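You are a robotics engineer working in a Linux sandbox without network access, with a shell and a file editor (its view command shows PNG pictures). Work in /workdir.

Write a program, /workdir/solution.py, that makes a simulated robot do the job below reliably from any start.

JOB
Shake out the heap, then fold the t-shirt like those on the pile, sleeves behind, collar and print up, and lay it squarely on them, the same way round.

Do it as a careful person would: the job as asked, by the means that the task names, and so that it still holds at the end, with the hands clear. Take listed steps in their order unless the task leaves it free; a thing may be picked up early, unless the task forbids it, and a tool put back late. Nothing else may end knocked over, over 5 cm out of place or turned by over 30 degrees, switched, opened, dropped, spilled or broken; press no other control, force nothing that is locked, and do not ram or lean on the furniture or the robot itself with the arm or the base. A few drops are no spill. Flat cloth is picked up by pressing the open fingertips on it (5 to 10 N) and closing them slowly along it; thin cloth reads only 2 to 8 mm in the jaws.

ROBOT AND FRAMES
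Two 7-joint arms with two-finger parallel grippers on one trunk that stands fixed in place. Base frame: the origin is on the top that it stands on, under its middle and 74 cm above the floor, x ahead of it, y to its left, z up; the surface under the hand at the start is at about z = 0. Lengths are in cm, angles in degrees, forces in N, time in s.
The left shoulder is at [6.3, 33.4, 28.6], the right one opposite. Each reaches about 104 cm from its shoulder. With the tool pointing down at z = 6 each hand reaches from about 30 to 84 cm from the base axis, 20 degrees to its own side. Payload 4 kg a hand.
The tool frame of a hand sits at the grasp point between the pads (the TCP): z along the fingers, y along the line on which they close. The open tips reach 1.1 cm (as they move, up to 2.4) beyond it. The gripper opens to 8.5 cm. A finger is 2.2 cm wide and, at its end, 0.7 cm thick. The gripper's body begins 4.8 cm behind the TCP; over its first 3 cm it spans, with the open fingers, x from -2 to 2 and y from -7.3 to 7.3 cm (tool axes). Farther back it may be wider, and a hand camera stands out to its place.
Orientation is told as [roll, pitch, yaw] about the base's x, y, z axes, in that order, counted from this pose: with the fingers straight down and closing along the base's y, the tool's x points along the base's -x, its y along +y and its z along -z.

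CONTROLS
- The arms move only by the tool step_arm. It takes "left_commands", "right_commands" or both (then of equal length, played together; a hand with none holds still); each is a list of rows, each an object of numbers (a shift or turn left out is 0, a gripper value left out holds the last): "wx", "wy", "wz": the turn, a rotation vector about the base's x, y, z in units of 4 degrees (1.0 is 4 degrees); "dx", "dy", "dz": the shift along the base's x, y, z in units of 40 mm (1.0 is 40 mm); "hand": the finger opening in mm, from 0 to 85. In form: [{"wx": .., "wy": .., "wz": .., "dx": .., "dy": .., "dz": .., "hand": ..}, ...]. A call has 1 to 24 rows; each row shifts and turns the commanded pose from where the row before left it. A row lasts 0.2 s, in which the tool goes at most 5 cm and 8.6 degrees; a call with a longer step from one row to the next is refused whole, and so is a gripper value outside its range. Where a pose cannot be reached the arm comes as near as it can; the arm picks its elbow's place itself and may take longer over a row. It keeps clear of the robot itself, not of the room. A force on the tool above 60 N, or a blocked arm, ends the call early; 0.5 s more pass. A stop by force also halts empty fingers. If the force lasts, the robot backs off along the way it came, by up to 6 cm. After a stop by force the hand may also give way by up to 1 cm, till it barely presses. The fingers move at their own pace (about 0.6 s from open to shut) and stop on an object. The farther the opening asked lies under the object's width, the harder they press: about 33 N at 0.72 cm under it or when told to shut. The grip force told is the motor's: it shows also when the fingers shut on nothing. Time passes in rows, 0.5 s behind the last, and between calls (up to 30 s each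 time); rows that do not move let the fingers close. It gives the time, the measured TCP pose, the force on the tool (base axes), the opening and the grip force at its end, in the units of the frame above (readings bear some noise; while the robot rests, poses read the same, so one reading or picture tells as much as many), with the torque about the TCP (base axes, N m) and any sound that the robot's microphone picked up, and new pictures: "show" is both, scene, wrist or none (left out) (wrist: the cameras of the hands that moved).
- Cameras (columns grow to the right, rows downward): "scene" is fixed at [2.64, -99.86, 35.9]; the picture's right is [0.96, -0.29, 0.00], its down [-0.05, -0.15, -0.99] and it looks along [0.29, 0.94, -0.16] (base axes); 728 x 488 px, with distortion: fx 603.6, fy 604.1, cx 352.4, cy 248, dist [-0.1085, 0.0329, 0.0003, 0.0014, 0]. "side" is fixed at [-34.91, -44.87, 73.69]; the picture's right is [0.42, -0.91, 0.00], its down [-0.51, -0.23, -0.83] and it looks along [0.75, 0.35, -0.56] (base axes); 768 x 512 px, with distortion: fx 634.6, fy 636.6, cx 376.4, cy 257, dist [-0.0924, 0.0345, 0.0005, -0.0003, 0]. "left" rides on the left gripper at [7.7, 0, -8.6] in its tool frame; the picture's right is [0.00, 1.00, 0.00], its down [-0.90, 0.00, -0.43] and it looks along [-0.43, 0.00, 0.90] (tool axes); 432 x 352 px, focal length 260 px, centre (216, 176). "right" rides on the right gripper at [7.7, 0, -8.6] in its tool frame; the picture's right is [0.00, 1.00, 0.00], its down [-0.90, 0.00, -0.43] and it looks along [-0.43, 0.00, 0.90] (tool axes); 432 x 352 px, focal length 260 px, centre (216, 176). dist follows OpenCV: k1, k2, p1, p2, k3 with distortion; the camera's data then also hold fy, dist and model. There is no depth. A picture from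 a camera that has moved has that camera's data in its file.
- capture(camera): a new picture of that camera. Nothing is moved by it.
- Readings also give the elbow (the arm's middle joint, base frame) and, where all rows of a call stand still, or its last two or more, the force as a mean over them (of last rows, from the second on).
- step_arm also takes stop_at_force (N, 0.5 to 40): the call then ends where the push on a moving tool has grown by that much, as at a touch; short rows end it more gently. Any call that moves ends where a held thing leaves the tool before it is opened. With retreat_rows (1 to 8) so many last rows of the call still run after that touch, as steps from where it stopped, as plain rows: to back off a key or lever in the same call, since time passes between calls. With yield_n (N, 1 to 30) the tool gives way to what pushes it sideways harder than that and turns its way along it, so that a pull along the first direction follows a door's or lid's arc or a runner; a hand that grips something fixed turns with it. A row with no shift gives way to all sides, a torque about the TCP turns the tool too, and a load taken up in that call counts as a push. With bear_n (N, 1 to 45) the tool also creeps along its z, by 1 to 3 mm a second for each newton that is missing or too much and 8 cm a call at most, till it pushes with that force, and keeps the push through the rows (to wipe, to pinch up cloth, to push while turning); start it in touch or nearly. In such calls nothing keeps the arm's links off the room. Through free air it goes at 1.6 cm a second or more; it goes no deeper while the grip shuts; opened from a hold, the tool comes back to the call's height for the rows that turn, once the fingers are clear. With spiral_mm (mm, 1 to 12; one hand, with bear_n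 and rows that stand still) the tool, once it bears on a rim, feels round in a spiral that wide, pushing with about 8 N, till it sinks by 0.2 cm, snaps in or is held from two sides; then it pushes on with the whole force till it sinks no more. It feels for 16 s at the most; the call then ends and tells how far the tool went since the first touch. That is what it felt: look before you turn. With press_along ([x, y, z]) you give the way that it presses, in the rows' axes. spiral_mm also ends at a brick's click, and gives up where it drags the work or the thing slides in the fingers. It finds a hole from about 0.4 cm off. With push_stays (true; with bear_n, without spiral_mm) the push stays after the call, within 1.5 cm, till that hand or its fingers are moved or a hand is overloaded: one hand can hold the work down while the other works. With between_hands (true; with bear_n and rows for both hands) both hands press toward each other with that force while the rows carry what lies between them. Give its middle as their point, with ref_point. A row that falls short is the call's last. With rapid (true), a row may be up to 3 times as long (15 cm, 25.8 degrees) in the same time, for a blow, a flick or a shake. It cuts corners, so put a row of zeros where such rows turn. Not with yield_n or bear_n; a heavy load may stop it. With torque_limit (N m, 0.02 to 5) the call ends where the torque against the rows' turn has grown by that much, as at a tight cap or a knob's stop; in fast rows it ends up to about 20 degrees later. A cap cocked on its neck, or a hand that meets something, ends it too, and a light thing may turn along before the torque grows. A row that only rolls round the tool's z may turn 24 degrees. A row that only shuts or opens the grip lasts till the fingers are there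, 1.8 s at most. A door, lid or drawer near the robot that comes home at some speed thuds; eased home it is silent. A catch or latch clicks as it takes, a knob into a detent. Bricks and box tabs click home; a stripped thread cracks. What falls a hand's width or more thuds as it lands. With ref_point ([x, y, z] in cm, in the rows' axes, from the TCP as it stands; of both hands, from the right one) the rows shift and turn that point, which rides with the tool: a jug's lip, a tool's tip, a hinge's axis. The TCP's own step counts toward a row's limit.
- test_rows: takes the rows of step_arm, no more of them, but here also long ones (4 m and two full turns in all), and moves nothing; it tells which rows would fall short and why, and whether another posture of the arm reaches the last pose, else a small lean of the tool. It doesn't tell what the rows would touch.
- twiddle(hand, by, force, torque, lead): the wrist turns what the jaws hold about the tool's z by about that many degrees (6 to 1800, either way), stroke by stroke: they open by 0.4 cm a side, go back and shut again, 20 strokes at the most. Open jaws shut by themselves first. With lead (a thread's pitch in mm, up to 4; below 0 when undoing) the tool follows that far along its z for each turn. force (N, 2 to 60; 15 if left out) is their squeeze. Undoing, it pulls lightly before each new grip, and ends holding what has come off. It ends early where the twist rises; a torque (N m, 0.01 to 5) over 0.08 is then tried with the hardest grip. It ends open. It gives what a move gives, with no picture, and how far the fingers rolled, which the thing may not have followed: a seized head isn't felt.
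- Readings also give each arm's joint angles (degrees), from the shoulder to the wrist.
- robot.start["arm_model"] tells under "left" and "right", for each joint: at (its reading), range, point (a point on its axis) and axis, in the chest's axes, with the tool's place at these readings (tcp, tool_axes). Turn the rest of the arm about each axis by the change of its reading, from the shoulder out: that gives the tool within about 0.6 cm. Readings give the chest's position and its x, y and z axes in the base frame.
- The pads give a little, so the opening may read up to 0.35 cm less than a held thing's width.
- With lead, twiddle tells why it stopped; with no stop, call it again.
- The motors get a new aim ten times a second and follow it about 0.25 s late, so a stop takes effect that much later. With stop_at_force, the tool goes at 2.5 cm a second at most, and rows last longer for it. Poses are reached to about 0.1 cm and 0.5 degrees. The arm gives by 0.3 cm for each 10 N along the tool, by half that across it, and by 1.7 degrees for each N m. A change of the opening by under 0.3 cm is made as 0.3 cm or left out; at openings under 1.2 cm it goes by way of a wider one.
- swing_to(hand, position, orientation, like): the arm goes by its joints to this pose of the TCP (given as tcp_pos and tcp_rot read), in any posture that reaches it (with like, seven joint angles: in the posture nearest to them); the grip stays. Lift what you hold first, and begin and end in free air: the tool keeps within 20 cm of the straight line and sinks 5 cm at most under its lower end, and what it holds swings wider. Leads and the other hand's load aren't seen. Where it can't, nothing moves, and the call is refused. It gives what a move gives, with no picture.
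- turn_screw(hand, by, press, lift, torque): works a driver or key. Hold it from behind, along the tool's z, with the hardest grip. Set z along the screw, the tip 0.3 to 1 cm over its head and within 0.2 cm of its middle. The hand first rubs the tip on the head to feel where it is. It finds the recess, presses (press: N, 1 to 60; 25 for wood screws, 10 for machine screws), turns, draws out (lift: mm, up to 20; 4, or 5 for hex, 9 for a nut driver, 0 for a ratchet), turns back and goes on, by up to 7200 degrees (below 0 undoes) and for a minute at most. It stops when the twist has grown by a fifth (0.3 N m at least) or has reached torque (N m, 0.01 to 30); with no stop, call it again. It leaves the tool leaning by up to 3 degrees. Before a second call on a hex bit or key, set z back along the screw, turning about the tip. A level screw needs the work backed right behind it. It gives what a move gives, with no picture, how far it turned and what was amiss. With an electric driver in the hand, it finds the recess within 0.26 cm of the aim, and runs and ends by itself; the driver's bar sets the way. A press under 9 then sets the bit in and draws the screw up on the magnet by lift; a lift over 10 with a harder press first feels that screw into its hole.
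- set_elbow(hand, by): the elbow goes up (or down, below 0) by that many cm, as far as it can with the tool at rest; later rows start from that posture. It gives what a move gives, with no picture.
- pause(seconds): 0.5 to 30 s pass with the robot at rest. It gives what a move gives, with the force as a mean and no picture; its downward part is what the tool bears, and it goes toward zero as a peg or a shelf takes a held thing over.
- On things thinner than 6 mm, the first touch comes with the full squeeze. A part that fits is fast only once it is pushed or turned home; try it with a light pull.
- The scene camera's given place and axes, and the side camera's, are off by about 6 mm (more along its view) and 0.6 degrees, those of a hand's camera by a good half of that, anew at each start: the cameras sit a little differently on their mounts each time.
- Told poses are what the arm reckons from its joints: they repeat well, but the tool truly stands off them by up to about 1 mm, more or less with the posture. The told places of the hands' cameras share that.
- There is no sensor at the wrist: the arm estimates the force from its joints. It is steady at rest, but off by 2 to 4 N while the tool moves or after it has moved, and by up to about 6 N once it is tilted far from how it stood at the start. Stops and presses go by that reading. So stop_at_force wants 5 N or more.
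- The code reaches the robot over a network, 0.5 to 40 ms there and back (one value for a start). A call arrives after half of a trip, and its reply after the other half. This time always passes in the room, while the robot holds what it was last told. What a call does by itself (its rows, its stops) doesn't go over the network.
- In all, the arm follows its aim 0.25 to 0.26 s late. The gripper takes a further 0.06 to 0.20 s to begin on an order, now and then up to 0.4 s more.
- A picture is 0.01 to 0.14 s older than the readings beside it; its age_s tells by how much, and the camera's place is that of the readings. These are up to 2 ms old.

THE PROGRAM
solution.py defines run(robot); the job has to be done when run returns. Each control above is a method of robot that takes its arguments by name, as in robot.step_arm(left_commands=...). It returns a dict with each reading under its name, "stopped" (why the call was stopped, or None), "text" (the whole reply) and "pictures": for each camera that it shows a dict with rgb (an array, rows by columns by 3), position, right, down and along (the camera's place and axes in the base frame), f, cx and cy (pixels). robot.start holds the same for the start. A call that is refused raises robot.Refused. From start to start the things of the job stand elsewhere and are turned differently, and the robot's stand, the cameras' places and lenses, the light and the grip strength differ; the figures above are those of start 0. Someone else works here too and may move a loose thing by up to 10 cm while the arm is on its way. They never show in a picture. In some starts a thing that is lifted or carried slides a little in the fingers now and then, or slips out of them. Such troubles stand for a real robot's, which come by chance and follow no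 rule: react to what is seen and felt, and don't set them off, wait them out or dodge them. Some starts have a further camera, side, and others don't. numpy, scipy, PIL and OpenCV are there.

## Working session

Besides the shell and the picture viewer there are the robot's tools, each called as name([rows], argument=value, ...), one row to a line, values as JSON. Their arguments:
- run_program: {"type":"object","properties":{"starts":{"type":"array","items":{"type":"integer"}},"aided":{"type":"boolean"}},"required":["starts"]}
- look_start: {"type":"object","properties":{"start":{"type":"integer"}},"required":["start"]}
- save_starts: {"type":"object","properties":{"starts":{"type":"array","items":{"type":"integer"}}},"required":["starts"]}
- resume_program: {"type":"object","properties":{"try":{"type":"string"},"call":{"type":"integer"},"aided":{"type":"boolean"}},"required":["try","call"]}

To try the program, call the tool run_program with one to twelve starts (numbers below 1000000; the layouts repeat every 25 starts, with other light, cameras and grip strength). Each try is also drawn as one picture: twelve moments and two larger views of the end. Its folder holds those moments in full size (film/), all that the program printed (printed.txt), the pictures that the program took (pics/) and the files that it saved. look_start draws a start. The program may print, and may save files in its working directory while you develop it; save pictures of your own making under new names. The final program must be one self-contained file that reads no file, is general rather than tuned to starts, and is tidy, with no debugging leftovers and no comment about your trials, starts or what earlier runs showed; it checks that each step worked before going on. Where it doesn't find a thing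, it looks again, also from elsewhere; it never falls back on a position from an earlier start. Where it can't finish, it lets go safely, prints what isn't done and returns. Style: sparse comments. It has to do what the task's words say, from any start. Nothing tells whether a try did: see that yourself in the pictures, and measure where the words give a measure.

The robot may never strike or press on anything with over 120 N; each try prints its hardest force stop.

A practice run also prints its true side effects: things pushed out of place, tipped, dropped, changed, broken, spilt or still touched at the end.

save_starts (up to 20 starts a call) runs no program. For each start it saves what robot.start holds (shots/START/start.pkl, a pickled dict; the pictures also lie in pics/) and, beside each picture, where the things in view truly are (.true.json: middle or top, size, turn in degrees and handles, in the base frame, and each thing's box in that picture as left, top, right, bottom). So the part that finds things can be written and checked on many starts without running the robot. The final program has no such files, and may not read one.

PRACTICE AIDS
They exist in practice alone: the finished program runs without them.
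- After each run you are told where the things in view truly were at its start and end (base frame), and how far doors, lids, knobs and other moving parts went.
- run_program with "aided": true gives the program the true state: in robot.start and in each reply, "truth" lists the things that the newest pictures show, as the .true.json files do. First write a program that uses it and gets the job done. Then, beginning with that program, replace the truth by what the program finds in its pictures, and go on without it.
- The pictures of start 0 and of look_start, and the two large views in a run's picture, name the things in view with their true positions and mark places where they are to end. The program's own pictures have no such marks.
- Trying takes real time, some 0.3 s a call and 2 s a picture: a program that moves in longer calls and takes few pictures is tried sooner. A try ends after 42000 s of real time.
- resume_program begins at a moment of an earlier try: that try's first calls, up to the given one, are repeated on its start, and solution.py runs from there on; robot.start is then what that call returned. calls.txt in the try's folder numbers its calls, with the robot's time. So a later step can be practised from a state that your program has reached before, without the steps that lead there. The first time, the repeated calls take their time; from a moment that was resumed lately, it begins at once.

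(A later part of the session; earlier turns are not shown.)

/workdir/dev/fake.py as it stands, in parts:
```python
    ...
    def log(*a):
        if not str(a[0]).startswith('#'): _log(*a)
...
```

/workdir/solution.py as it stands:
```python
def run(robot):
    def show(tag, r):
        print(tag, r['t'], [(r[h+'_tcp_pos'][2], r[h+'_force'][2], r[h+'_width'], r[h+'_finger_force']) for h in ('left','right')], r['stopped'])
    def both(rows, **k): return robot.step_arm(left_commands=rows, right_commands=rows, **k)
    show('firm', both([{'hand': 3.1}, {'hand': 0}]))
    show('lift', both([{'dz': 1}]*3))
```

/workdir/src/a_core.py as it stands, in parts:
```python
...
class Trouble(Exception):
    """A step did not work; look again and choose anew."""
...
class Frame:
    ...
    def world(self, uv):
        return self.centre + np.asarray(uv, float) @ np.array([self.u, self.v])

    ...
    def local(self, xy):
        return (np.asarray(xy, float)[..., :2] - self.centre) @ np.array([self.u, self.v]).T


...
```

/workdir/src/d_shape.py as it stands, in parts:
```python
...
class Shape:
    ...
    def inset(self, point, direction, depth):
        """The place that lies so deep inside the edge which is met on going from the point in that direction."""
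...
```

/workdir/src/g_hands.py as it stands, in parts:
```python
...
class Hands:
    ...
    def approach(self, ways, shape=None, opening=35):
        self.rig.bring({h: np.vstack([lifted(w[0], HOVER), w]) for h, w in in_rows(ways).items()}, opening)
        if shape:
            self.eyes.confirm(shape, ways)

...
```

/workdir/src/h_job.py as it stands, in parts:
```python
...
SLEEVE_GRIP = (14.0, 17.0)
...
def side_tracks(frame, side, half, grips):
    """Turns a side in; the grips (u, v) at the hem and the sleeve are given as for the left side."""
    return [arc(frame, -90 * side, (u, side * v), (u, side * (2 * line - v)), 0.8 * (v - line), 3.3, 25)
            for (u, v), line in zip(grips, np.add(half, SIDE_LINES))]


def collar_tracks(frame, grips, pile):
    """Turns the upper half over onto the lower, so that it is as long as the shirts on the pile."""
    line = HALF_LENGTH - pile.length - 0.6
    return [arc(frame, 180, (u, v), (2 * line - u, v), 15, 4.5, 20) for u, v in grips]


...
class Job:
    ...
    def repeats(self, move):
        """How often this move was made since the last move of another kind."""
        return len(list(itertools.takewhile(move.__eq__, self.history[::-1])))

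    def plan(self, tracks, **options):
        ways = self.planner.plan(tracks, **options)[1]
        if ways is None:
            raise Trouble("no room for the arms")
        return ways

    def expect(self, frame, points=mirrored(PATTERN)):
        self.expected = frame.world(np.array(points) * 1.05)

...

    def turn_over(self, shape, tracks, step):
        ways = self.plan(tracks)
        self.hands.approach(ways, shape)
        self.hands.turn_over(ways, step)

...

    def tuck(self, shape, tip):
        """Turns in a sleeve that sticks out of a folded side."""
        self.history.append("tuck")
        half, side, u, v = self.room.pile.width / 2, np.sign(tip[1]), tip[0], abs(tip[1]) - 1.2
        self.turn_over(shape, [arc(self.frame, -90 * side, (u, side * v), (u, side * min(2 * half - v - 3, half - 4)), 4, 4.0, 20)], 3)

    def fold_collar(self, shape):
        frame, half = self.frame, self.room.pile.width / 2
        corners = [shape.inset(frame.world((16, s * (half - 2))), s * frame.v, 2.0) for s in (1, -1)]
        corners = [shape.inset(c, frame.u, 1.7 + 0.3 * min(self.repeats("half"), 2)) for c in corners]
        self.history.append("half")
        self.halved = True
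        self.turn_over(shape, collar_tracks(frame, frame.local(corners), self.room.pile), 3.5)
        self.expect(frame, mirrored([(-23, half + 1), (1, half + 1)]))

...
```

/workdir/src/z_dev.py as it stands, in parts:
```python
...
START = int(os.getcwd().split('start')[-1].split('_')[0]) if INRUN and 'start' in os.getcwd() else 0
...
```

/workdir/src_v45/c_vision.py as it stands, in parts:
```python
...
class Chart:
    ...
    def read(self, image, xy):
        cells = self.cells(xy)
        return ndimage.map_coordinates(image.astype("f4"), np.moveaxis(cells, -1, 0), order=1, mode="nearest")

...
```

```bash
cd /workdir && cat dev/m16.py dev/v4.py dev/fakeall.sh build.sh; cat src/e_look.py src/f_transfer.py
```

```text
MOST_MOVES = 16
MOST_MOVES = 16
if START in (830, 833, 840, 843):
    MOST_MOVES = 24
    _neat = Job.is_neat
    Job.is_neat = lambda j, *a: _neat(j, *a) and 'off' in j.history
WOUND = {826: [[-37,100,-136,85,72,117,175]], 835: [[45,36,39,49,168,-109,46], [107,17,157,106,174,-90,96]]}
def _wind(job, r, *a):
    rig = job.rig; arm = rig.room.arms['right']
    for q in WOUND.get(START, []):
        rig.raise_elbow('right'); rig.raise_elbow('left'); rig.travel({h: rig.rest(h) for h in HANDS})
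        first, last = np.array(rig.state['right_joint angles']), np.clip(np.array(q, float), *np.transpose(arm.model['range']) * .97); best = (-99,)
        for k in range(600):
            via = np.clip(first + (last - first) * rig.random.random(7) + rig.random.normal(0, k / 20, 7), *np.transpose(arm.model['range']) * .97)
            steps = np.vstack([np.linspace(a, b, int(jump([a, b]) / 12) + 2)[:-1] for a, b in ((first, via), (via, last))] + [last])
            tcps, axes, gaps = rig.sweep('right', steps)
            best = max(best, (min(gaps.min(), tcps[:, 2].min() - 14), k, steps, tcps, axes), key=lambda b: b[0])
        g, _, steps, tcps, axes = best; log('WIND', g, tcps[-1])
        if g < -2.5: continue
        try:
            for i in np.arange(len(steps) - 1, 0, -2)[::-1]: rig.swing('right', tcps[i], axes[i], steps[i])
            log('WOUND', rig.state['right_joint angles']); rig.unwind('right'); log('UNWOUND', rig.state['right_joint angles'])
        except rig.robot.Refused as e: log('REFUSED', e)
_wrap(Job, '__init__', _wind)
cd /workdir; mkdir -p dev/fk; (seq ${1:-0} ${2:-24}) | OPENBLAS_NUM_THREADS=1 xargs -P2 -I{} sh -c 'python3 dev/fake.py {} > dev/fk/{}.txt 2>&1'
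for i in $(seq ${1:-0} ${2:-24}); do echo "$i $(grep FRAME dev/fk/$i.txt | tail -1 | sed 's/FRAME (array//') $(grep HISTORY dev/fk/$i.txt | tr -d "',[]" | sed 's/HISTORY//;s/side /s/g') $(grep TROUBLE dev/fk/$i.txt | sort | uniq -c | cut -c6-90 | tr '\n' ' ') $(tail -1 dev/fk/$i.txt | cut -c1-80)"; done
#!/bin/bash
cd /workdir; cat src/[a-y]_*.py src/z_dev.py "$@" > solution.py; python3 -m py_compile solution.py; date


class Eyes:
    """Takes the hand cameras to where they see something."""

    def __init__(self, rig):
        self.rig, self.room, self.station = rig, rig.room, None

    def view(self, camera):
        poses = {h: self.rig.now(h) for h in HANDS}
        return View(self.rig.picture(camera), self.room, poses, camera if camera in HANDS else None)

    def stations(self, hand, points, height, slant):
        """Poses that see the points, those first whose line of sight has the slant asked for."""
        leans = range(-36, 37, 6)
        options = np.array(list(itertools.product(range(0, 360, 15), leans, leans, (0, 6, 12), (-0.33, -0.22, -0.1))))
        poses = np.c_[np.zeros((len(options), 3)), options[:, :3]]
        axes, target = tool_axes(poses), (points.min(0) + points.max(0)) / 2
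        sight = np.einsum("nij,nj->ni", axes, CAMERA_AXES[2] + options[:, 4:] * CAMERA_AXES[1])
        sight /= np.linalg.norm(sight, axis=1)[:, None]
        eye = target + sight * ((height - options[:, 3] - target[2]) / np.minimum(sight[:, 2], -0.1))[:, None]
        poses[:, :3] = eye - axes @ CAMERA_AT
        x, y, z = np.einsum("kj,nij,npi->knp", CAMERA_AXES, axes, points - eye[:, None], optimize=True)
        x, y = x / z, y / z
        missed = (np.abs(x) > 0.8) | (y < -0.65) | behind_fingers(x, y)
        cost = 40 * np.linalg.norm(sight[:, :2] - slant, axis=1) + 0.3 * options[:, 3] + 45 * missed.mean(1)
        near = np.argsort(cost)[:4000]
        poses, cost = poses[near], cost[near]
        room, _, q = self.room.alone(hand, poses)
        present = self.room.arms[hand].joints(self.rig.now(hand))[0]
        cost += 0.02 * np.abs(q - present).max(1) + 0.08 * np.abs(q[:, 3]) + 2 * np.maximum(3 - room, 0)
        order = [i for i in np.argsort(cost) if room[i] > 0.5 and abs(q[i, 3]) < 60]
        return [(cost[i], hand, poses[i]) for i in order[:40:8]]

    def look_at(self, points, height=57.0, slant=(0.0, 0.0), hands=HANDS):
        options = [s for h in hands for s in self.stations(h, np.atleast_2d(points), height, slant)]
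        for _, hand, station in sorted(options, key=lambda s: s[0]):
            with contextlib.suppress(Trouble):
                return self.look_from(hand, station)
        raise Trouble("no place to look from")

    def look_from(self, hand, station):
        self.rig.bring({hand: station}, 85)
        self.rig.settle()
        self.station = hand, station
        return self.view(hand)

    def pile_at(self, near):
        """Looks at a place from three sides and measures the pile, if it is there."""
        hand = min(HANDS, key=lambda h: np.linalg.norm(near - self.room.arms[h].shoulder[:2]))
        views = [self.look_at(at(near, 4), 48, hands=[hand])]
        chart = Chart(views, self.room.table, 4.0)
        parts = [b for b in chart.blobs(chart.cloth, 60) if np.linalg.norm(chart.middle(b) - near) < 20]
        if not parts or chart.area(parts[0] & chart.sun) < 15:
            return None
        near = chart.middle(parts[0])
        if np.linalg.norm(views[0].pic["position"][:2] - near) > 7:
            views = [self.look_at(at(near, 4), 48, hands=[hand])]
        return read_pile(views + self.beside(hand, near), self.room.table, near)

    def beside(self, hand, near):
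        """Two more views from either side. The hand only shifts, so that errors in the camera's aim cancel out."""
        rig, here = self.rig, self.rig.now(hand)
        pairs = [here + np.outer((1, -1), np.r_[far * heading(here[3] + 90 + turn), 0, 0, 0, 0]) + [0, 0, rise, 0, 0, 0]
                 for far in (11, 7, 4) for turn in (0, 25, -25, 50, -50) for rise in (0, -6, 5)]
        for pair in pairs:
            if self.room.spare({**in_rows({hand: [here, *pair]}), OTHER[hand]: rig.now(OTHER[hand])}) > -0.5:
                views = []
                for station in pair:
                    rig.follow({hand: station})
                    rig.settle()
                    views.append(self.view(hand))
                return views
        return [self.look_at(at(near, 4), 42, s * heading(here[3] + 90), [hand]) for s in (-0.3, 0.3)]

    def search(self, inspect, ignore=None):
        """Inspects the teal things in sight, then the parts of the table that aren't, till something is found."""
        table, tried = self.room.table, []
        views = [self.view(camera) for camera in self.rig.robot.start["pictures"]]
        for _ in range(10):
            chart = Chart(views, table, 3.0)
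            wanted = chart.on_table & (ignore.distance(chart.xy) > 0 if ignore else True)
            parts = sorted(chart.blobs(chart.cloth & wanted, 30), key=lambda b: 0 if ignore else -(b & chart.sun).sum())
            places = [chart.middle(b) for b in parts]
            unseen = ndimage.distance_transform_edt((chart.count == 0) & wanted) * chart.CELL
            if unseen.max() > 4:
                places.append(chart.place(np.unravel_index(unseen.argmax(), unseen.shape)))
            places += [table.world([-u, -v]) for v in (60, 100, 20) for u in (60, 25)]
            near = next((p for p in places if all(np.linalg.norm(p - t) > 10 for t in tried)), None)
            if near is None:
                break
            tried.append(near)
            try:
                found = inspect(near)
            except Trouble:
                continue
            if found:
                return found
            views += [self.view(h) for h in HANDS]
        return None

    def shirt_at(self, places, z=0.4):
        """The outline of the loose shirt at about these places, from as many views as it takes to see all round it."""
        places, pile = np.atleast_2d(places), self.room.pile
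        near, views = places.mean(0), []
        height = np.clip(28 + 1.2 * np.linalg.norm(places - near, axis=1).max(), 46, 57)
        for slant in ((0, 0), (0, 0), (0, 0.25), (0, -0.25), (0.25, 0)):
            views.append(self.look_at(np.c_[places, np.zeros(len(places))], height, slant))
            chart = Chart(views, self.room.table, z)
            parts = chart.blobs(chart.cloth & ~chart.behind(pile), 40)
            parts = [b for b in parts if pile.distance(chart.middle(b)) > 3 or np.linalg.norm(chart.middle(b) - near) < 10]
            if not parts:
                return None
            unseen = ndimage.binary_dilation(parts[0], iterations=2) & (chart.count == 0) & chart.on_table
            if unseen.sum() < 25:
                break
            places = chart.xy[ndimage.binary_dilation(unseen, iterations=12)]
            places = places[::len(places) // 20]
        return Shape(chart, parts[0])

    def confirm(self, shape, hands):
        """Checks from close by that the cloth still lies as it did."""
        if any(shape.has_moved(self.view(hand), self.room.pile) for hand in hands):
            raise Trouble("the shirt has been moved")


class Survey:
    """The pile from above each of its four sides: how far the cloth reaches there, and where the print is.

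    A later survey looks from the same stations, so that errors in the cameras' aim cancel out.
    """

    def __init__(self, eyes, pile, earlier=None):
        self.pile, self.stations, self.reach, views = pile, [], [], []
        for k, out in enumerate((pile.u, pile.v, -pile.u, -pile.v)):
            rim = [at(pile.centre + far * out + aside * across(out), 4) for far in (-3, 15) for aside in (-11, 0, 11)]
            views.append(eyes.look_from(*earlier.stations[k]) if earlier else eyes.look_at(rim, 46, -0.1 * out))
            self.stations.append(eyes.station)
            chart = Chart(views[-1:], eyes.room.table, 4.0)
            parts = [chart.xy[b] for b in chart.blobs(chart.cloth, 20) if pile.distance(chart.xy[b]).min() < -3]
            self.reach.append(max([np.sort((xy - pile.centre) @ out)[-8] for xy in parts], default=0))
        self.sun = locate_sun(views, eyes.room.table, pile.centre)

    def change(self, earlier):
        """How much farther the cloth reaches at each side, and how the print has shifted (u, v, z)."""
        shift = np.full(3, np.inf)
        if self.sun is not None and earlier.sun is not None:
            shift = np.r_[self.pile.local(self.sun) - self.pile.local(earlier.sun), self.sun[2] - earlier.sun[2]]
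        return np.maximum(np.subtract(self.reach, earlier.reach), 0), shift


class Transfer:
    """Plans how both hands take the folded shirt by its fold, let it hang, and lay it on the pile.

    A station is the middle (x, y, z) between the pinches, the collar's bearing, and for each hand its pitch about
    the fold, its yaw and its roll. The stations are moved till the arms and the cloth have room.
    """

    HANG, FREE = 22.0, slice(4, 13)
    BEYOND = 3.5  # the cloth leaves the fingers this far beyond the TCP
    LIFT = ((0, PINCH_Z), (1.5, 9), (3, 17), (5, 25))
    LAY = ((26, 24.5), (21.5, 22.5), (17, 20), (12.5, 16), (8, 12.2), (4, 8.6), (0, 5.2), (0, 13))  # the last with open hands
    GUESSES = ((60, 20), (45, 0), (30, 20), (75, 20), (90, 20), (45, 20), (30, 0), (75, 0))

    def __init__(self, room, grips, goal, level):
        """The grips are the left and the right hand's; the goal is a frame for their middle, on a top at that level."""
        self.room, self.goal, self.span = room, goal, np.linalg.norm(grips[0] - grips[1])
        start = Frame(np.mean(grips, 0), bearing(grips[0] - grips[1]) - 90)
        turned = start.angle + wrap(goal.angle - start.angle)
        first = [(*start.world((u, 0)), z, start.angle) for u, z in self.LIFT]
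        last = [(*goal.world((u, 0)), level + z, turned) for u, z in self.LAY]
        line = np.vstack([first, np.linspace(first[-1], last[0], 11)[1:-1], last])
        self.aim = np.c_[line, np.zeros((len(line), 6))]
        self.aim[self.FREE, 2] = 29
        firm = np.array([100, 1, 0.4, 0.15] + [0] * 9 + [0.2, 0.4, 0.7, 1, 1, 1, 1, 0.4])
        self.hold = np.c_[np.outer(firm, [2, 2, 3, 0.7]), np.tile((0.02, 0.04, 0.02), (len(line), 2))]
        self.hold[self.FREE, 2] = 0.1
        self.hold[0, 4:] = (30, 0.1, 0.06) * 2

    def ways(self, x, flips):
        ways = {}
        for hand, side, flip, turns in zip(HANDS, (1, -1), flips, np.split(x[:, 4:], 2, 1)):
            angle, (pitch, yaw, roll) = np.radians(x[:, 3]), np.radians(turns).T
            axes = about(2, angle) @ about(1, pitch) @ about(2, yaw + np.pi / 2) @ about(1, roll) @ about(2, flip * np.pi)
            held = x[:, :3] + side * self.span / 2 * np.c_[heading(x[:, 3] + 90).T, 0 * angle]
            ways[hand] = poses_of(held + self.BEYOND * (axes[:, :, 2] - UP), axes @ DOWN_POSE)
        return ways

    def survey(self, x, flips):
        """For each station the joint angles, and then all the gaps that must stay open."""
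        room, pile = self.room, self.room.pile
        gaps, balls, joints = zip(*(room.gaps(*item) for item in self.ways(x, flips).items()))
        palms = np.concatenate([b[:, 12:18] for b in balls], 1)
        over_pile = palms[..., 2] - pile.top - 3 + np.maximum(pile.distance(palms), 0)
        apart = np.linalg.norm(balls[0][:, :, None] - balls[1][:, None], axis=-1) - Arm.RADII - Arm.RADII[:, None]
        links = np.concatenate([b[:, :8] for b in balls], 1)
        before_mast = links[..., 0] + (links[..., 2] - 11) / 4 + 2.5 * np.maximum(np.abs(links[..., 1]) - 4, 0) - 6
        u, v = heading(x[:, 3]).T, heading(x[:, 3] + 90).T
        cloth = np.stack([np.c_[x[:, :2] + s * v + np.maximum(down + 2 - x[:, 2:3], 0) * u, np.maximum(x[:, 2] - down, 2)]
                          for s in (-8, 0, 8) for down in (5, 13, 21)], 1)
        hem = x[:, 2] - self.HANG - pile.top + np.maximum(pile.distance(x[:, :2]) - 3, 0)
        return np.c_[*joints, *gaps, over_pile, apart.min(2) - room.GAP, before_mast, room.around(cloth) - 1.5, hem]

    def plans(self, guesses=GUESSES):
        """The costs and ways of the plans for which there is room, the best first."""
        found = []
        for guess, flips in itertools.product(guesses, itertools.product((0, 1), repeat=2)):
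            cost, x = self.solve(flips, *guess)
            ways, between = self.ways(x, flips), self.survey(np.linspace(x[:-1], x[1:], 4).reshape(-1, 10), flips)
            whole = in_rows({h: np.vstack([lifted(w[0], HOVER), w]) for h, w in ways.items()})
            if between[:, 12:-1].min() > -1.5 and self.room.spare(whole) > -1.2:
                found.append((cost, ways))
        return sorted(found, key=lambda f: f[0])

    def solve(self, flips, pitch, roll):
        """Gives the cost and the stations. The first guess pitches the left hand and rolls the hands apart."""
        x, count = self.aim.copy(), len(self.aim)
        bend = self.room.passage(x[0, :2], x[-1, :2]) - x[self.FREE, :2].mean(0)
        x[self.FREE, :2] += np.sin(np.linspace(0, np.pi, 11)[1:-1, None]) * bend
        x[:, [6, 9]] = roll, -0.75 * roll
        x[:, 4] = pitch * np.clip(np.linspace(-1, 1, count), 0, 1)
        step = np.diff(np.eye(count), axis=0)
        twists = np.kron(np.eye(count) - np.eye(count)[0], np.diag([0] * 4 + [0, 0.04, 0.04] * 2))
        bends = np.vstack([twists, np.kron(step, np.diag([0.15] * 3 + [0.06] + [0.05] * 6))])
        stiff, hold, steps = bends.T @ bends, self.hold.ravel() ** 2, np.kron(step, np.eye(12))

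        def judge(x):
            nudged = (x + 0.02 * np.eye(11, 10, -1)[:, None]).reshape(-1, 10)
            joints, gaps = np.split(self.survey(nudged, flips).reshape(11, count, -1), [12], -1)
            gaps[:, :self.FREE.start, -1] = gaps[:, self.FREE.stop:, -1] = 9
            lack = 0.5 * np.maximum(2 - gaps, 0) + 2.5 * np.maximum(0.6 - gaps, 0)
            slopes = np.moveaxis(lack[1:] - lack[0], 0, 1) / 0.02
            jumps = steps @ joints[0].ravel()
            rates = np.clip(linalg.block_diag(*np.moveaxis(joints[1:] - joints[0], 0, -1)) / 0.02, -50, 50)
            fast = np.abs(jumps) > 30
            rates = (0.01 + 0.1 * fast)[:, None] * (steps @ rates)
            jumps = 0.01 * jumps + 0.1 * fast * (jumps - 30 * np.sign(jumps))
            flat, off = x.ravel(), (x - self.aim).ravel()
            return ((lack[0] ** 2).sum() + jumps @ jumps + flat @ stiff @ flat + hold @ off ** 2,
                    (slopes @ lack[0][..., None]).ravel() + jumps @ rates + stiff @ flat + hold * off,
                    linalg.block_diag(*slopes @ np.swapaxes(slopes, 1, 2)) + rates.T @ rates + stiff + np.diag(hold))

        now, damping = judge(x), 0.3
        for _ in range(80):
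            tried = x - np.linalg.solve(now[2] + damping * np.diag(np.tile([1] * 3 + [0.1] * 7, count)), now[1]).reshape(x.shape)
            new = judge(tried)
            if new[0] >= now[0]:
                damping = damping * 4 + 0.01
                continue
            gain, x, now, damping = now[0] - new[0], tried, new, damping / 2.5
            if gain < 0.001 * now[0] and damping < 0.1:
                break
        return now[0], x
```

```bash
cd /workdir && cat dev/ed.py && python3 - <<'E'
import re
p='src/h_job.py'; s=open(p).read()
old=s[s.index("    def turn_over(self, shape, tracks, step):"):s.index("    def tuck(self, shape, tip):")]
new='''    def turn_over(self, shape, step, *choices):
        """Follows the first of some choices of tracks for which there is room."""
        for tracks in choices:
            ways = self.planner.plan(tracks)[1]
            if ways:
                self.hands.approach(ways, shape)
                return self.hands.turn_over(ways, step)
        raise Trouble("no room for the arms")

    def fold_side(self, shape, side):
        frame, move = self.frame, f"side {side}"
        deeper = 0.3 * min(self.repeats(move), 2)
        corner = shape.inset(frame.world((-19, side * 13)), -frame.u, 1.9)
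        corner = shape.inset(corner, side * frame.v, 1.2 + deeper)
        sleeve = shape.inset(frame.world(np.multiply(SLEEVE_GRIP, (1, side))), frame.u, 1.6 + deeper)
        grips, inward = frame.local([corner, sleeve]) * [1, side], np.array([(1.0, -0.3), (0.0, -0.7)])
        self.history.append(move)
        self.turn_over(shape, 3, *(side_tracks(frame, side, self.room.pile.width / 2, grips + k * inward) for k in range(3)))

'''
s=s.replace(old,new)
s=s.replace("self.turn_over(shape, [arc(self.frame, -90 * side, (u, side * v), (u, side * min(2 * half - v - 3, half - 4)), 4, 4.0, 20)], 3)",
"self.turn_over(shape, 3, [arc(self.frame, -90 * side, (u, side * v), (u, side * min(2 * half - v - 3, half - 4)), 4, 4.0, 20)])")
s=s.replace("self.turn_over(shape, collar_tracks(frame, frame.local(corners), self.room.pile), 3.5)","self.turn_over(shape, 3.5, collar_tracks(frame, frame.local(corners), self.room.pile))")
old=s[s.index("    def plan(self, tracks, **options):"):s.index("    def expect(self, frame")]
s=s.replace(old,'')
open(p,'w').write(s)
E
grep -n "self.plan(" src/*.py; cat dev/fake.py | head -80
```

```text
def sub(f,a,b):
    f='/workdir/src/'+f if '/' not in f else f
    s=open(f).read();assert s.count(a)==1,(f,a,s.count(a));open(f,'w').write(s.replace(a,b,1))
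def cut(f,a,b,new):
    f='/workdir/src/'+f if '/' not in f else f
    s=open(f).read();i=s.index(a);j=s.index(b,i) if b else len(s);open(f,'w').write(s[:i]+new+s[j:])
# dry run without the simulator: python3 dev/fake.py START [v]
import sys,pickle,json,glob,numpy as np
N=int(sys.argv[1]);src=open('/workdir/solution.py').read().replace("if INRUN and 'start' in os.getcwd() else 0",f"if 0 else {N}").replace("def dump(name, obj): pickle","def dump(name, obj): return\ndef dump2(name, obj): pickle")
exec(compile(src,'solution.py','exec'))
if len(sys.argv)<3:
    _log=log
    def log(*a):
        if not str(a[0]).startswith('#'): _log(*a)
def disc(c,r): return np.array(c)+r*heading(np.arange(0,360,15)).T
class Fake:
    class Refused(Exception): pass
    def __init__(s):
        s.start=pickle.load(open(f'/workdir/shots/{N%25}/start.pkl','rb'));s.s=dict(s.start);s.s['stopped']=None;s.n=0
        T=[t for f in glob.glob(f'/workdir/shots/{N%25}/pics/*.true.json') for t in json.load(open(f))['things'] if 'own_corners' in t][0]
        c=np.array(T['own_corners'])[2:,:2];s.F=Frame(c.mean(0),bearing(c[0]-c[1])+90);s.poly=[(0,12.3),(6,7),(9.5,0),(8,-9),(0,-12.3),(-6,-6),(-8,2),(-5,9)]
        f=f'/workdir/runs/010_start{N%25}/layout.pkl';s.pile=Pile(*pickle.load(open(f,'rb'))[2]) if os.path.exists(f) else Pile((-20,-15),-45,21,18,4);s.folded=set();s.seam=False;s.stacked=False
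    def step_arm(s,**kw):
        for h in HANDS:
            rows=kw.get(h+'_commands',[]);assert len(rows)<=24
            for r in rows:
                d=np.array([r.get(k,0) for k in('dx','dy','dz')])*4;w=np.array([r.get(k,0) for k in('wx','wy','wz')])*4
                assert kw.get('rapid') or (np.linalg.norm(d)<=5 and np.linalg.norm(w)<=8.6),(d,w)
                s.s[h+'_tcp_pos']=list(s.s[h+'_tcp_pos']+d);s.s[h+'_tcp_rot']=list((Rotation.from_rotvec(w,degrees=True)*Rotation.from_euler('xyz',s.s[h+'_tcp_rot'],degrees=True)).as_euler('xyz',degrees=True))
                if 'hand' in r: s.s[h+'_width']=max(r['hand']/10,.6);s.s[h+'_finger_force']=30*(r['hand']==0)
        return dict(s.s)
    def pause(s,**k): return dict(s.s)
    set_elbow=swing_to=pause
    def test_rows(s,**k): return {}
    def capture(s,camera):
        if camera not in HANDS: return {'pictures':s.start['pictures']}
        R=Rotation.from_euler('xyz',s.s[camera+'_tcp_rot'],degrees=True).as_matrix()@DOWN_POSE
        p=dict(position=s.s[camera+'_tcp_pos']+R@CAMERA_AT,right=R@CAMERA_AXES[0],down=R@CAMERA_AXES[1],along=R@CAMERA_AXES[2],f=260,cx=216,cy=176)
        im=np.full((352,432,3),140,'u1');y,x=np.mgrid[:352,:432];d=((x-216)/260)[...,None]*p['right']+((y-176)/260)[...,None]*p['down']+p['along']
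        def fill(F,o,z,col):
            uv=F.local(p['position']+d*((z-p['position'][2])/np.minimum(d[...,2:],-1e-3)));m=np.zeros((800,800),'u1');cv2.fillPoly(m,[(np.array(o)*10+400).astype('i4')],1)
            im[cv2.remap(m,(uv[...,0]*10+400).astype('f4'),(uv[...,1]*10+400).astype('f4'),0)>0]=col
        if not s.stacked: fill(s.F,s.poly,.4,(60,140,140))
        if getattr(s,'sun',0) and not s.stacked: fill(s.F,disc((7,0),3.5),.4,(230,190,50))
        if s.seam: fill(s.F,mirrored([(-11.2,15.5),(-10.9,15.5)]),.4,(40,100,100))
        z=7 if s.stacked else 4;fill(s.pile,mirrored([(-10.5,8.8),(10.5,8.8)]),z,(60,140,140));fill(s.pile,disc((-4,0),3),z,(230,190,50));p['rgb']=im
        return {'pictures':{camera:p}}
Rig.safe_rows=lambda r,h,w:len(w[h])-1;Rig.unwind=lambda r,h:0
FK=Fake();LAST=[0]
_wrap(Job,'expect',lambda j,r,f,*a:LAST.__setitem__(0,f))
def _rel(hands,r,ways,*a):
    j=JOB[0];m=j.history[-1];s=FK;s.seam=False
    if m=='draw':
        w=list(ways.values())[0];P=s.F.world(s.poly);d=np.linalg.norm(P-w[0,:2],axis=1);P=P+np.clip(1.1-d/25,.15,1)[:,None]*(w[-1,:2]-w[0,:2]);s.F=Frame(P.mean(0),0);s.poly=cv2.convexHull(s.F.local(P).astype('f4'))[:,0]
    if m=='tips': s.F=LAST[0];s.poly=mirrored([(-13,16),(11,16),(17,23.5)]);s.seam=True
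    if m=='hem': s.F=LAST[0];s.folded=set()
    if m.startswith('side'): s.folded.add(int(m[5:]))
    if m=='hem' or m.startswith('side'): s.poly=np.vstack([(np.array([(-21.7,9.2),(20,9.2),NECK,(19.8,0)] if k in s.folded else PATTERN[:3]+[(10,20),(14.5,18)]+PATTERN[4:])*[1,k])[::k] for k in(1,-1)])
    if m=='half': s.F=Frame(s.F.world((-1,0)),s.F.angle+180);s.poly=mirrored([(-.5,9.2),(20,9.2),NECK,(19.8,0)]);s.sun=True
    if m=='stack': s.stacked=True
    if m=='off': s.stacked=False;s.sun=0;s.F=Frame(j.places.middle,20);s.poly=[(0,12.3),(6,7),(9.5,0),(8,-9),(0,-12.3),(-6,-6),(-8,2),(-5,9)]
_wrap(Hands,'release',_rel);MOST_MOVES=22;after=lambda j:0
run(FK);print(N,f'{time.time()-T0:.0f}s')
```

```bash
cd /workdir && cat > dev/v5.py <<'E'
MOST_MOVES = 24
FORCE = {k: ('flap', 'strip', 'halved', 'off')[i % 4] for i, k in enumerate((858, 851, 860, 862, 852, 853, 855, 857, 866, 869, 874, 870))}.get(START)
FORCED = []
_spread, _hbox, _neat = Job.spread, Job.halved_box, Job.is_neat
def _f_spread(j, s):
    r = _spread(j, s)
    if r and not FORCED and len(r.folded) == {'flap': 1, 'strip': 2}.get(FORCE): FORCED.append(1); log('FORCED', FORCE); return None
    return r
def _f_box(j, s):
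    r = _hbox(j, s)
    if r and not FORCED and FORCE == 'halved': FORCED.append(1); log('FORCED', FORCE); return None
    return r
Job.spread, Job.halved_box = _f_spread, _f_box
Job.is_neat = lambda j, *a: _neat(j, *a) and (FORCE != 'off' or 'off' in j.history)
E
./build.sh dev/v5.py; (OPENBLAS_NUM_THREADS=1 python3 dev/fake.py 8 > dev/fk/8.txt 2>&1 & OPENBLAS_NUM_THREADS=1 python3 dev/fake.py 858 > dev/fk/858.txt 2>&1; wait); tail -n 4 dev/fk/8.txt dev/fk/858.txt | cut -c1-250; grep -h TROUBLE dev/fk/8.txt dev/fk/858.txt
```

```text
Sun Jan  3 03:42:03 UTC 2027
==> dev/fk/8.txt <==
SURVEY over [-0.1 -0.2 -0.  -0.2] shift [ 0.  -0.   3.1] bare [10.1  8.9 11.   8.9] [-24.1 -13.5   4. ]
NEAT True
HISTORY ['draw', 'tips', 'hem', 'side 1', 'side -1', 'half', 'stack']
8 159s

==> dev/fk/858.txt <==
SURVEY over [-0.1 -0.2 -0.  -0.2] shift [ 0.  -0.   3.1] bare [10.1  8.9 11.   8.9] [-24.1 -13.5   4. ]
NEAT True
HISTORY ['draw', 'tips', 'hem', 'side 1', 'hem', 'side 1', 'side -1', 'half', 'stack']
858 161s
```

run_program(starts=[858,851,860,862,852,853,855,857,866,869,874,870], aided=true)

```text
start 858: the program ran to its end; ended at 622 s after 304 calls; force stops 0; side effects: none; picture: runs/048_start858/film.png
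truly, at the start (base frame, cm): rumpled teal t-shirt middle [17.0, 12.9, 3.2], its own corners (two of the hem, then the upper outer ends) [[11.0, 18.1, 0.1], [16.7, 13.6, 0.1], [13.7, 2.4, 0.1], [18.4, 22.3, 0.1]], the middle of its top edge [21.4, 5.4, 0.5], 20% lying open
truly, at the end (base frame, cm): rumpled teal t-shirt middle [-23.2, -16.0, 6.0], its own corners (two of the hem, then the upper outer ends) [[-19.4, -21.4, 6.3], [-20.9, -23.7, 5.9], [-24.4, -22.4, 6.5], [-16.8, -17.0, 6.7]], the middle of its top edge [-18.8, -26.1, 4.8], 28% lying open; folded teal t-shirt middle [-22.1, -17.4, 3.6], turned -153.0 degrees; folded teal t-shirt middle [-21.9, -16.9, 1.5], turned -156.0 degrees; shirt board middle [-22.0, -17.0, 0.3], turned -155.0 degrees

start 851: the program ran to its end; ended at 1180 s after 541 calls; force stops 0; side effects: none; picture: runs/048_start851/film.png
truly, at the start (base frame, cm): rumpled teal t-shirt middle [1.0, -16.6, 3.2], its own corners (two of the hem, then the upper outer ends) [[-3.3, -23.3, 0.1], [0.3, -17.0, 0.1], [11.9, -18.4, 0.1], [-8.5, -16.5, 0.1]], the middle of its top edge [7.8, -11.1, 0.5], 20% lying open; folded teal t-shirt middle [28.1, -40.4, 3.6], turned -51.0 degrees; folded teal t-shirt middle [28.1, -40.7, 1.5], turned -53.0 degrees; shirt board middle [27.7, -40.3, 0.3], turned -52.0 degrees
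truly, at the end (base frame, cm): rumpled teal t-shirt middle [29.7, 7.1, 1.4], its own corners (two of the hem, then the upper outer ends) [[24.7, -9.9, 0.2], [10.6, -3.9, 1.1], [38.1, 3.1, 1.8], [43.1, 13.2, 0.1]], the middle of its top edge [37.5, 15.7, 2.2], 44% lying open; folded teal t-shirt middle [28.3, -40.6, 3.6], turned -51.0 degrees; folded teal t-shirt middle [28.3, -40.9, 1.5], turned -54.0 degrees; shirt board middle [27.8, -40.5, 0.3], turned -53.0 degrees
Not done: the shirt is not folded and on the pile.

start 860: the program ran to its end; ended at 1056 s after 468 calls; force stops 0; side effects: none; picture: runs/048_start860/film.png
truly, at the start (base frame, cm): rumpled teal t-shirt middle [2.1, -14.9, 3.2], its own corners (two of the hem, then the upper outer ends) [[-4.2, -19.7, 0.1], [1.4, -15.0, 0.1], [11.8, -20.3, 0.1], [-6.7, -11.6, 0.1]], the middle of its top edge [10.4, -12.1, 0.5], 21% lying open; folded teal t-shirt middle [26.5, -41.4, 3.6], turned -37.0 degrees; folded teal t-shirt middle [26.0, -40.9, 1.5], turned -40.0 degrees; shirt board middle [26.1, -41.5, 0.3], turned -39.0 degrees
truly, at the end (base frame, cm): rumpled teal t-shirt middle [40.4, -8.6, 0.9], its own corners (two of the hem, then the upper outer ends) [[54.6, -21.6, 2.0], [52.4, -26.2, 1.4], [31.9, -4.4, 2.3], [37.5, 0.6, 1.6]], the middle of its top edge [28.7, 6.7, 0.2], 45% lying open; folded teal t-shirt middle [28.7, -39.9, 3.6], turned -38.0 degrees; folded teal t-shirt middle [28.1, -39.4, 1.5], turned -41.0 degrees; shirt board middle [28.2, -40.0, 0.3], turned -39.0 degrees; ink fittings tray middle [45.5, -32.0, -25.2], turned -45.0 degrees
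Not done: the shirt is not folded and on the pile.

start 862: the program ran to its end; ended at 1037 s after 477 calls; force stops 0; side effects: none; picture: runs/048_start862/film.png
truly, at the start (base frame, cm): rumpled teal t-shirt middle [12.7, 14.4, 3.2], its own corners (two of the hem, then the upper outer ends) [[5.3, 17.2, 0.1], [12.3, 15.0, 0.1], [13.3, 3.3, 0.1], [10.8, 23.6, 0.1]], the middle of its top edge [19.5, 8.9, 0.5], 20% lying open
truly, at the end (base frame, cm): rumpled teal t-shirt middle [-18.7, -12.5, 6.2], its own corners (two of the hem, then the upper outer ends) [[-14.4, -19.0, 6.1], [-17.3, -17.1, 5.7], [-16.8, -17.7, 6.1], [-10.3, -13.0, 5.5]], the middle of its top edge [-13.3, -22.8, 4.8], 27% lying open; folded teal t-shirt middle [-17.6, -14.2, 3.6], turned -148.0 degrees; folded teal t-shirt middle [-17.7, -14.0, 1.5], turned -150.0 degrees; shirt board middle [-17.5, -13.8, 0.3], turned -149.0 degrees

start 852: the program ran to its end; ended at 1219 s after 552 calls; force stops 0; side effects: none; picture: runs/048_start852/film.png
truly, at the start (base frame, cm): rumpled teal t-shirt middle [13.8, 12.1, 3.2], its own corners (two of the hem, then the upper outer ends) [[9.0, 18.5, 0.1], [13.7, 12.9, 0.1], [8.3, 2.6, 0.1], [17.2, 21.0, 0.1]], the middle of its top edge [16.6, 3.9, 0.5], 21% lying open
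truly, at the end (base frame, cm): rumpled teal t-shirt middle [35.7, 15.7, 0.8], its own corners (two of the hem, then the upper outer ends) [[45.8, -4.0, 2.1], [43.9, -4.7, 2.0], [24.3, 23.6, 2.1], [36.1, 28.9, 1.2]], the middle of its top edge [27.4, 33.4, 0.3], 48% lying open
Not done: the shirt is not folded and on the pile.

start 853: the program ran to its end; ended at 1102 s after 492 calls; force stops 0; side effects: none; picture: runs/048_start853/film.png
truly, at the start (base frame, cm): rumpled teal t-shirt middle [16.1, 8.4, 3.2], its own corners (two of the hem, then the upper outer ends) [[10.7, 14.2, 0.1], [16.0, 9.1, 0.1], [11.6, -1.7, 0.1], [18.6, 17.5, 0.1]], the middle of its top edge [19.7, 0.4, 0.5], 20% lying open
truly, at the end (base frame, cm): rumpled teal t-shirt middle [38.0, 6.8, 1.0], its own corners (two of the hem, then the upper outer ends) [[26.9, 22.8, 0.1], [23.0, 14.2, 0.2], [32.8, -13.8, 0.6], [41.7, 4.8, 0.1]], the middle of its top edge [55.8, -2.9, 0.8], 60% lying open
Not done: the shirt is not folded and on the pile.

start 855: the program ran to its end; ended at 865 s after 407 calls; force stops 0; side effects: none; picture: runs/048_start855/film.png
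truly, at the start (base frame, cm): rumpled teal t-shirt middle [16.9, -5.3, 3.2], its own corners (two of the hem, then the upper outer ends) [[9.1, -6.8, 0.1], [16.2, -5.1, 0.1], [23.0, -14.5, 0.1], [10.5, 1.6, 0.1]], the middle of its top edge [25.5, -6.6, 0.5], 21% lying open; folded teal t-shirt middle [17.4, -57.0, 3.6], turned -77.0 degrees; folded teal t-shirt middle [17.3, -56.1, 1.5], turned -80.0 degrees; shirt board middle [17.0, -56.8, 0.3], turned -78.0 degrees
truly, at the end (base frame, cm): rumpled teal t-shirt middle [16.5, -56.8, 6.1], its own corners (two of the hem, then the upper outer ends) [[21.5, -54.1, 7.0], [23.6, -58.9, 6.0], [25.4, -59.4, 5.3], [21.1, -50.1, 4.9]], the middle of its top edge [28.0, -53.5, 4.8], 28% lying open; folded teal t-shirt middle [17.5, -57.3, 3.6], turned -77.0 degrees; folded teal t-shirt middle [17.4, -56.4, 1.5], turned -80.0 degrees; shirt board middle [17.2, -57.0, 0.3], turned -78.0 degrees

start 857: the program ran to its end; ended at 963 s after 461 calls; force stops 0; side effects: none; picture: runs/048_start857/film.png
truly, at the start (base frame, cm): rumpled teal t-shirt middle [17.3, -19.1, 3.2], its own corners (two of the hem, then the upper outer ends) [[10.1, -22.4, 0.1], [16.6, -19.0, 0.1], [25.5, -26.5, 0.1], [9.4, -13.9, 0.1]], the middle of its top edge [26.0, -18.2, 0.5], 21% lying open; folded teal t-shirt middle [36.3, -40.8, 3.6], turned -67.0 degrees; folded teal t-shirt middle [35.6, -40.4, 1.5], turned -69.0 degrees; shirt board middle [35.9, -40.6, 0.3], turned -68.0 degrees
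truly, at the end (base frame, cm): rumpled teal t-shirt middle [33.7, -40.7, 6.1], its own corners (two of the hem, then the upper outer ends) [[39.9, -36.1, 6.0], [41.8, -39.4, 5.9], [39.6, -36.6, 6.2], [35.9, -36.3, 6.2]], the middle of its top edge [43.7, -36.9, 4.8], 28% lying open; folded teal t-shirt middle [36.1, -40.9, 3.6], turned -66.0 degrees; folded teal t-shirt middle [35.4, -40.5, 1.5], turned -69.0 degrees; shirt board middle [35.7, -40.8, 0.3], turned -67.0 degrees

start 866: the program ran to its end; ended at 607 s after 272 calls; force stops 0; side effects: none; picture: runs/048_start866/film.png
truly, at the start (base frame, cm): rumpled teal t-shirt middle [16.1, -14.7, 3.2], its own corners (two of the hem, then the upper outer ends) [[9.4, -19.0, 0.1], [15.3, -14.8, 0.1], [25.2, -21.0, 0.1], [7.5, -10.7, 0.1]], the middle of its top edge [24.5, -12.7, 0.5], 21% lying open; folded teal t-shirt middle [38.3, -40.2, 3.6], turned -40.0 degrees; folded teal t-shirt middle [37.9, -39.7, 1.5], turned -43.0 degrees; shirt board middle [37.8, -40.2, 0.3], turned -41.0 degrees
truly, at the end (base frame, cm): rumpled teal t-shirt middle [37.5, -40.3, 6.0], its own corners (two of the hem, then the upper outer ends) [[41.0, -34.0, 6.4], [43.2, -35.7, 6.6], [45.1, -40.9, 6.2], [35.9, -34.1, 6.1]], the middle of its top edge [44.7, -32.4, 4.8], 28% lying open; folded teal t-shirt middle [38.3, -40.2, 3.6], turned -40.0 degrees; folded teal t-shirt middle [37.9, -39.7, 1.5], turned -43.0 degrees; shirt board middle [37.8, -40.2, 0.3], turned -41.0 degrees

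start 869: the program ran to its end; ended at 1121 s after 524 calls; force stops 0; side effects: none; picture: runs/048_start869/film.png
truly, at the start (base frame, cm): rumpled teal t-shirt middle [14.0, 6.4, 3.2], its own corners (two of the hem, then the upper outer ends) [[8.0, 11.6, 0.1], [13.8, 7.1, 0.1], [10.6, -4.1, 0.1], [15.5, 15.7, 0.1]], the middle of its top edge [18.4, -1.1, 0.5], 21% lying open
truly, at the end (base frame, cm): rumpled teal t-shirt middle [-22.6, -17.3, 6.0], its own corners (two of the hem, then the upper outer ends) [[-20.2, -23.5, 5.7], [-22.2, -23.8, 5.9], [-25.2, -24.8, 6.4], [-14.6, -18.9, 5.6]], the middle of its top edge [-16.4, -27.6, 4.8], 29% lying open; folded teal t-shirt middle [-20.8, -18.4, 3.6], turned -154.0 degrees; folded teal t-shirt middle [-20.6, -17.9, 1.5], turned -156.0 degrees; shirt board middle [-20.7, -18.0, 0.3], turned -155.0 degrees

start 874: the program ran to its end; ended at 759 s after 323 calls; force stops 0; side effects: none; picture: runs/048_start874/film.png
truly, at the start (base frame, cm): rumpled teal t-shirt middle [13.0, 17.8, 3.2], its own corners (two of the hem, then the upper outer ends) [[9.5, 24.9, 0.1], [13.0, 18.5, 0.1], [5.8, 9.4, 0.1], [17.9, 25.8, 0.1]], the middle of its top edge [14.2, 9.1, 0.5], 21% lying open
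truly, at the end (base frame, cm): rumpled teal t-shirt middle [-20.6, -11.3, 6.1], its own corners (two of the hem, then the upper outer ends) [[-12.9, -14.0, 5.5], [-19.4, -18.9, 5.4], [-23.1, -18.9, 6.3], [-15.2, -6.0, 6.6]], the middle of its top edge [-13.3, -20.5, 4.8], 30% lying open; folded teal t-shirt middle [-19.4, -12.2, 3.6], turned -146.0 degrees; folded teal t-shirt middle [-19.5, -12.1, 1.5], turned -149.0 degrees; shirt board middle [-19.3, -11.8, 0.3], turned -147.0 degrees

start 870: the program ran to its end; ended at 1264 s after 588 calls; force stops 0; side effects: none; picture: runs/048_start870/film.png
truly, at the start (base frame, cm): rumpled teal t-shirt middle [14.2, 4.9, 3.2], its own corners (two of the hem, then the upper outer ends) [[7.6, 9.3, 0.1], [13.8, 5.6, 0.1], [12.1, -6.0, 0.1], [14.5, 14.3, 0.1]], the middle of its top edge [19.4, -2.1, 0.5], 20% lying open
truly, at the end (base frame, cm): rumpled teal t-shirt middle [-19.8, -15.4, 6.1], its own corners (two of the hem, then the upper outer ends) [[-16.1, -21.9, 6.1], [-17.5, -21.7, 6.1], [-22.9, -18.6, 6.2], [-11.8, -18.3, 5.8]], the middle of its top edge [-15.8, -26.1, 4.8], 27% lying open; folded teal t-shirt middle [-19.6, -17.1, 3.6], turned -157.0 degrees; folded teal t-shirt middle [-19.2, -16.4, 1.5], turned -159.0 degrees; shirt board middle [-19.4, -16.7, 0.3], turned -158.0 degrees
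```

```bash
cd /workdir; for d in runs/048_*; do echo "$d $(grep HISTORY $d/log.txt | tr -d "',[]" | sed 's/HISTORY//;s/side /s/g')"; grep -E "TROUBLE|FORCED" $d/log.txt | cut -c1-110 | sort | uniq -c; done; cat dev/story.py | head -30
```

```text
runs/048_start851  tips hem s1 s-1 tips draw tips tips tips draw hem hem hem tips hem hem hem s1 s-1 half stack off off tips
      1 FORCED strip
      1 TROUBLE stopped in row 4 (left hand): the arm was blocked; the commanded pose is now the measured one < follow
      1 TROUBLE the right hand holds too little cloth < check<pinch<drag<take_off<inspect
runs/048_start852  draw tips hem s1 hem hem s1 s-1 half stack off tips hem hem tips hem hem hem tips hem hem hem s1 s-1
      1 FORCED flap
runs/048_start853  draw tips tips hem s1 s-1 tips hem hem tips hem hem tips hem hem hem tips hem tips lift tips tips tips hem
      1 FORCED strip
runs/048_start855  draw tips hem s1 s-1 half tips hem hem hem tips hem s1 s-1 half stack
      1 FORCED halved
runs/048_start857  tips hem s1 s-1 half stack off tips hem tips hem hem hem s1 s-1 half stack
runs/048_start858  draw tips hem s1 hem hem s1 s-1 half stack
      1 FORCED flap
runs/048_start860  tips hem s1 s-1 half tips draw hem draw draw tips hem hem hem tips hem hem tips lift tips tips hem s1 s-1
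      1 FORCED halved
runs/048_start862  draw tips hem s1 s-1 half stack off tips hem hem s1 hem hem s1 s-1 half stack
runs/048_start866  tips hem s1 hem hem hem s1 s-1 half stack
      1 FORCED flap
runs/048_start869  draw tips hem s1 s-1 hem hem hem tips hem hem hem tips hem hem tips hem s1 s-1 half stack
      1 FORCED strip
      1 TROUBLE the left hand holds too little cloth < check<pinch<lay_by_hem<unfold<fold
runs/048_start870  tips hem s1 s-1 half stack stack stack off tips hem hem hem tips hem s1 s-1 half stack
      2 TROUBLE the left hand holds too little cloth < check<pinch<stack
runs/048_start874  tips hem s1 s-1 half tips hem s1 s-1 half half stack
      1 FORCED halved
      1 TROUBLE no room for the arms < turn_over<fold_collar<fold
# story.py RUN [starts]: one line per look
import sys,glob,re
for d in sorted(glob.glob(f'/workdir/runs/{int(sys.argv[1]):03d}_start*'),key=lambda d:int(d.split('start')[-1].split('_')[0])):
    n=d.split('start')[-1]
    if len(sys.argv)>2 and n not in sys.argv[2].split(','): continue
    o=[]
    for l in open(d+'/log.txt'):
        if l.startswith('LOOK'): m=re.match(r'LOOK (\d+) area (\d+) sun (\d+)',l);o.append(f' |{m[1]}:A{m[2]}'+(f'/s{m[3]}' if int(m[3])>3 else ''))
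        elif l.startswith('SPREAD'): o.append(' S'+re.match(r'SPREAD (\[[^]]*\])',l)[1].replace(' ',''))
        elif l.startswith('MOVE'): o.append(' '+l[5:l.index('{')].strip().replace(' ',''))
        elif l.startswith('FRAME'): m=re.findall(r'-?\d+',l.replace('.0','').replace('64',''));o.append(' F'+(','.join(m[:3]) if m else 'none'))
        elif l.startswith('TROUBLE'): o.append(' !'+l[8:].split('<')[0].strip().replace('the shirt has been ','').replace('the ','')[:60])
        elif l.startswith('SURVEY'): o.append(' '+l[7:l.index('bare')].replace('  ',' '))
        elif 'stack>pinch' in l and '/' in l and ' w0.' in l: o.append(' w'+'/'.join(re.findall(r' w(0\.\d+)',l)))
        elif l.startswith('NEAT'): o.append(' '+l.strip())
        elif l.startswith('CRASH'): o.append(' CRASH')
        elif l.startswith('#') and 'stopped' in l and 'stretch' not in l: o.append(' ['+l.split()[0]+' stop]')
    print(n+''.join(o))
```

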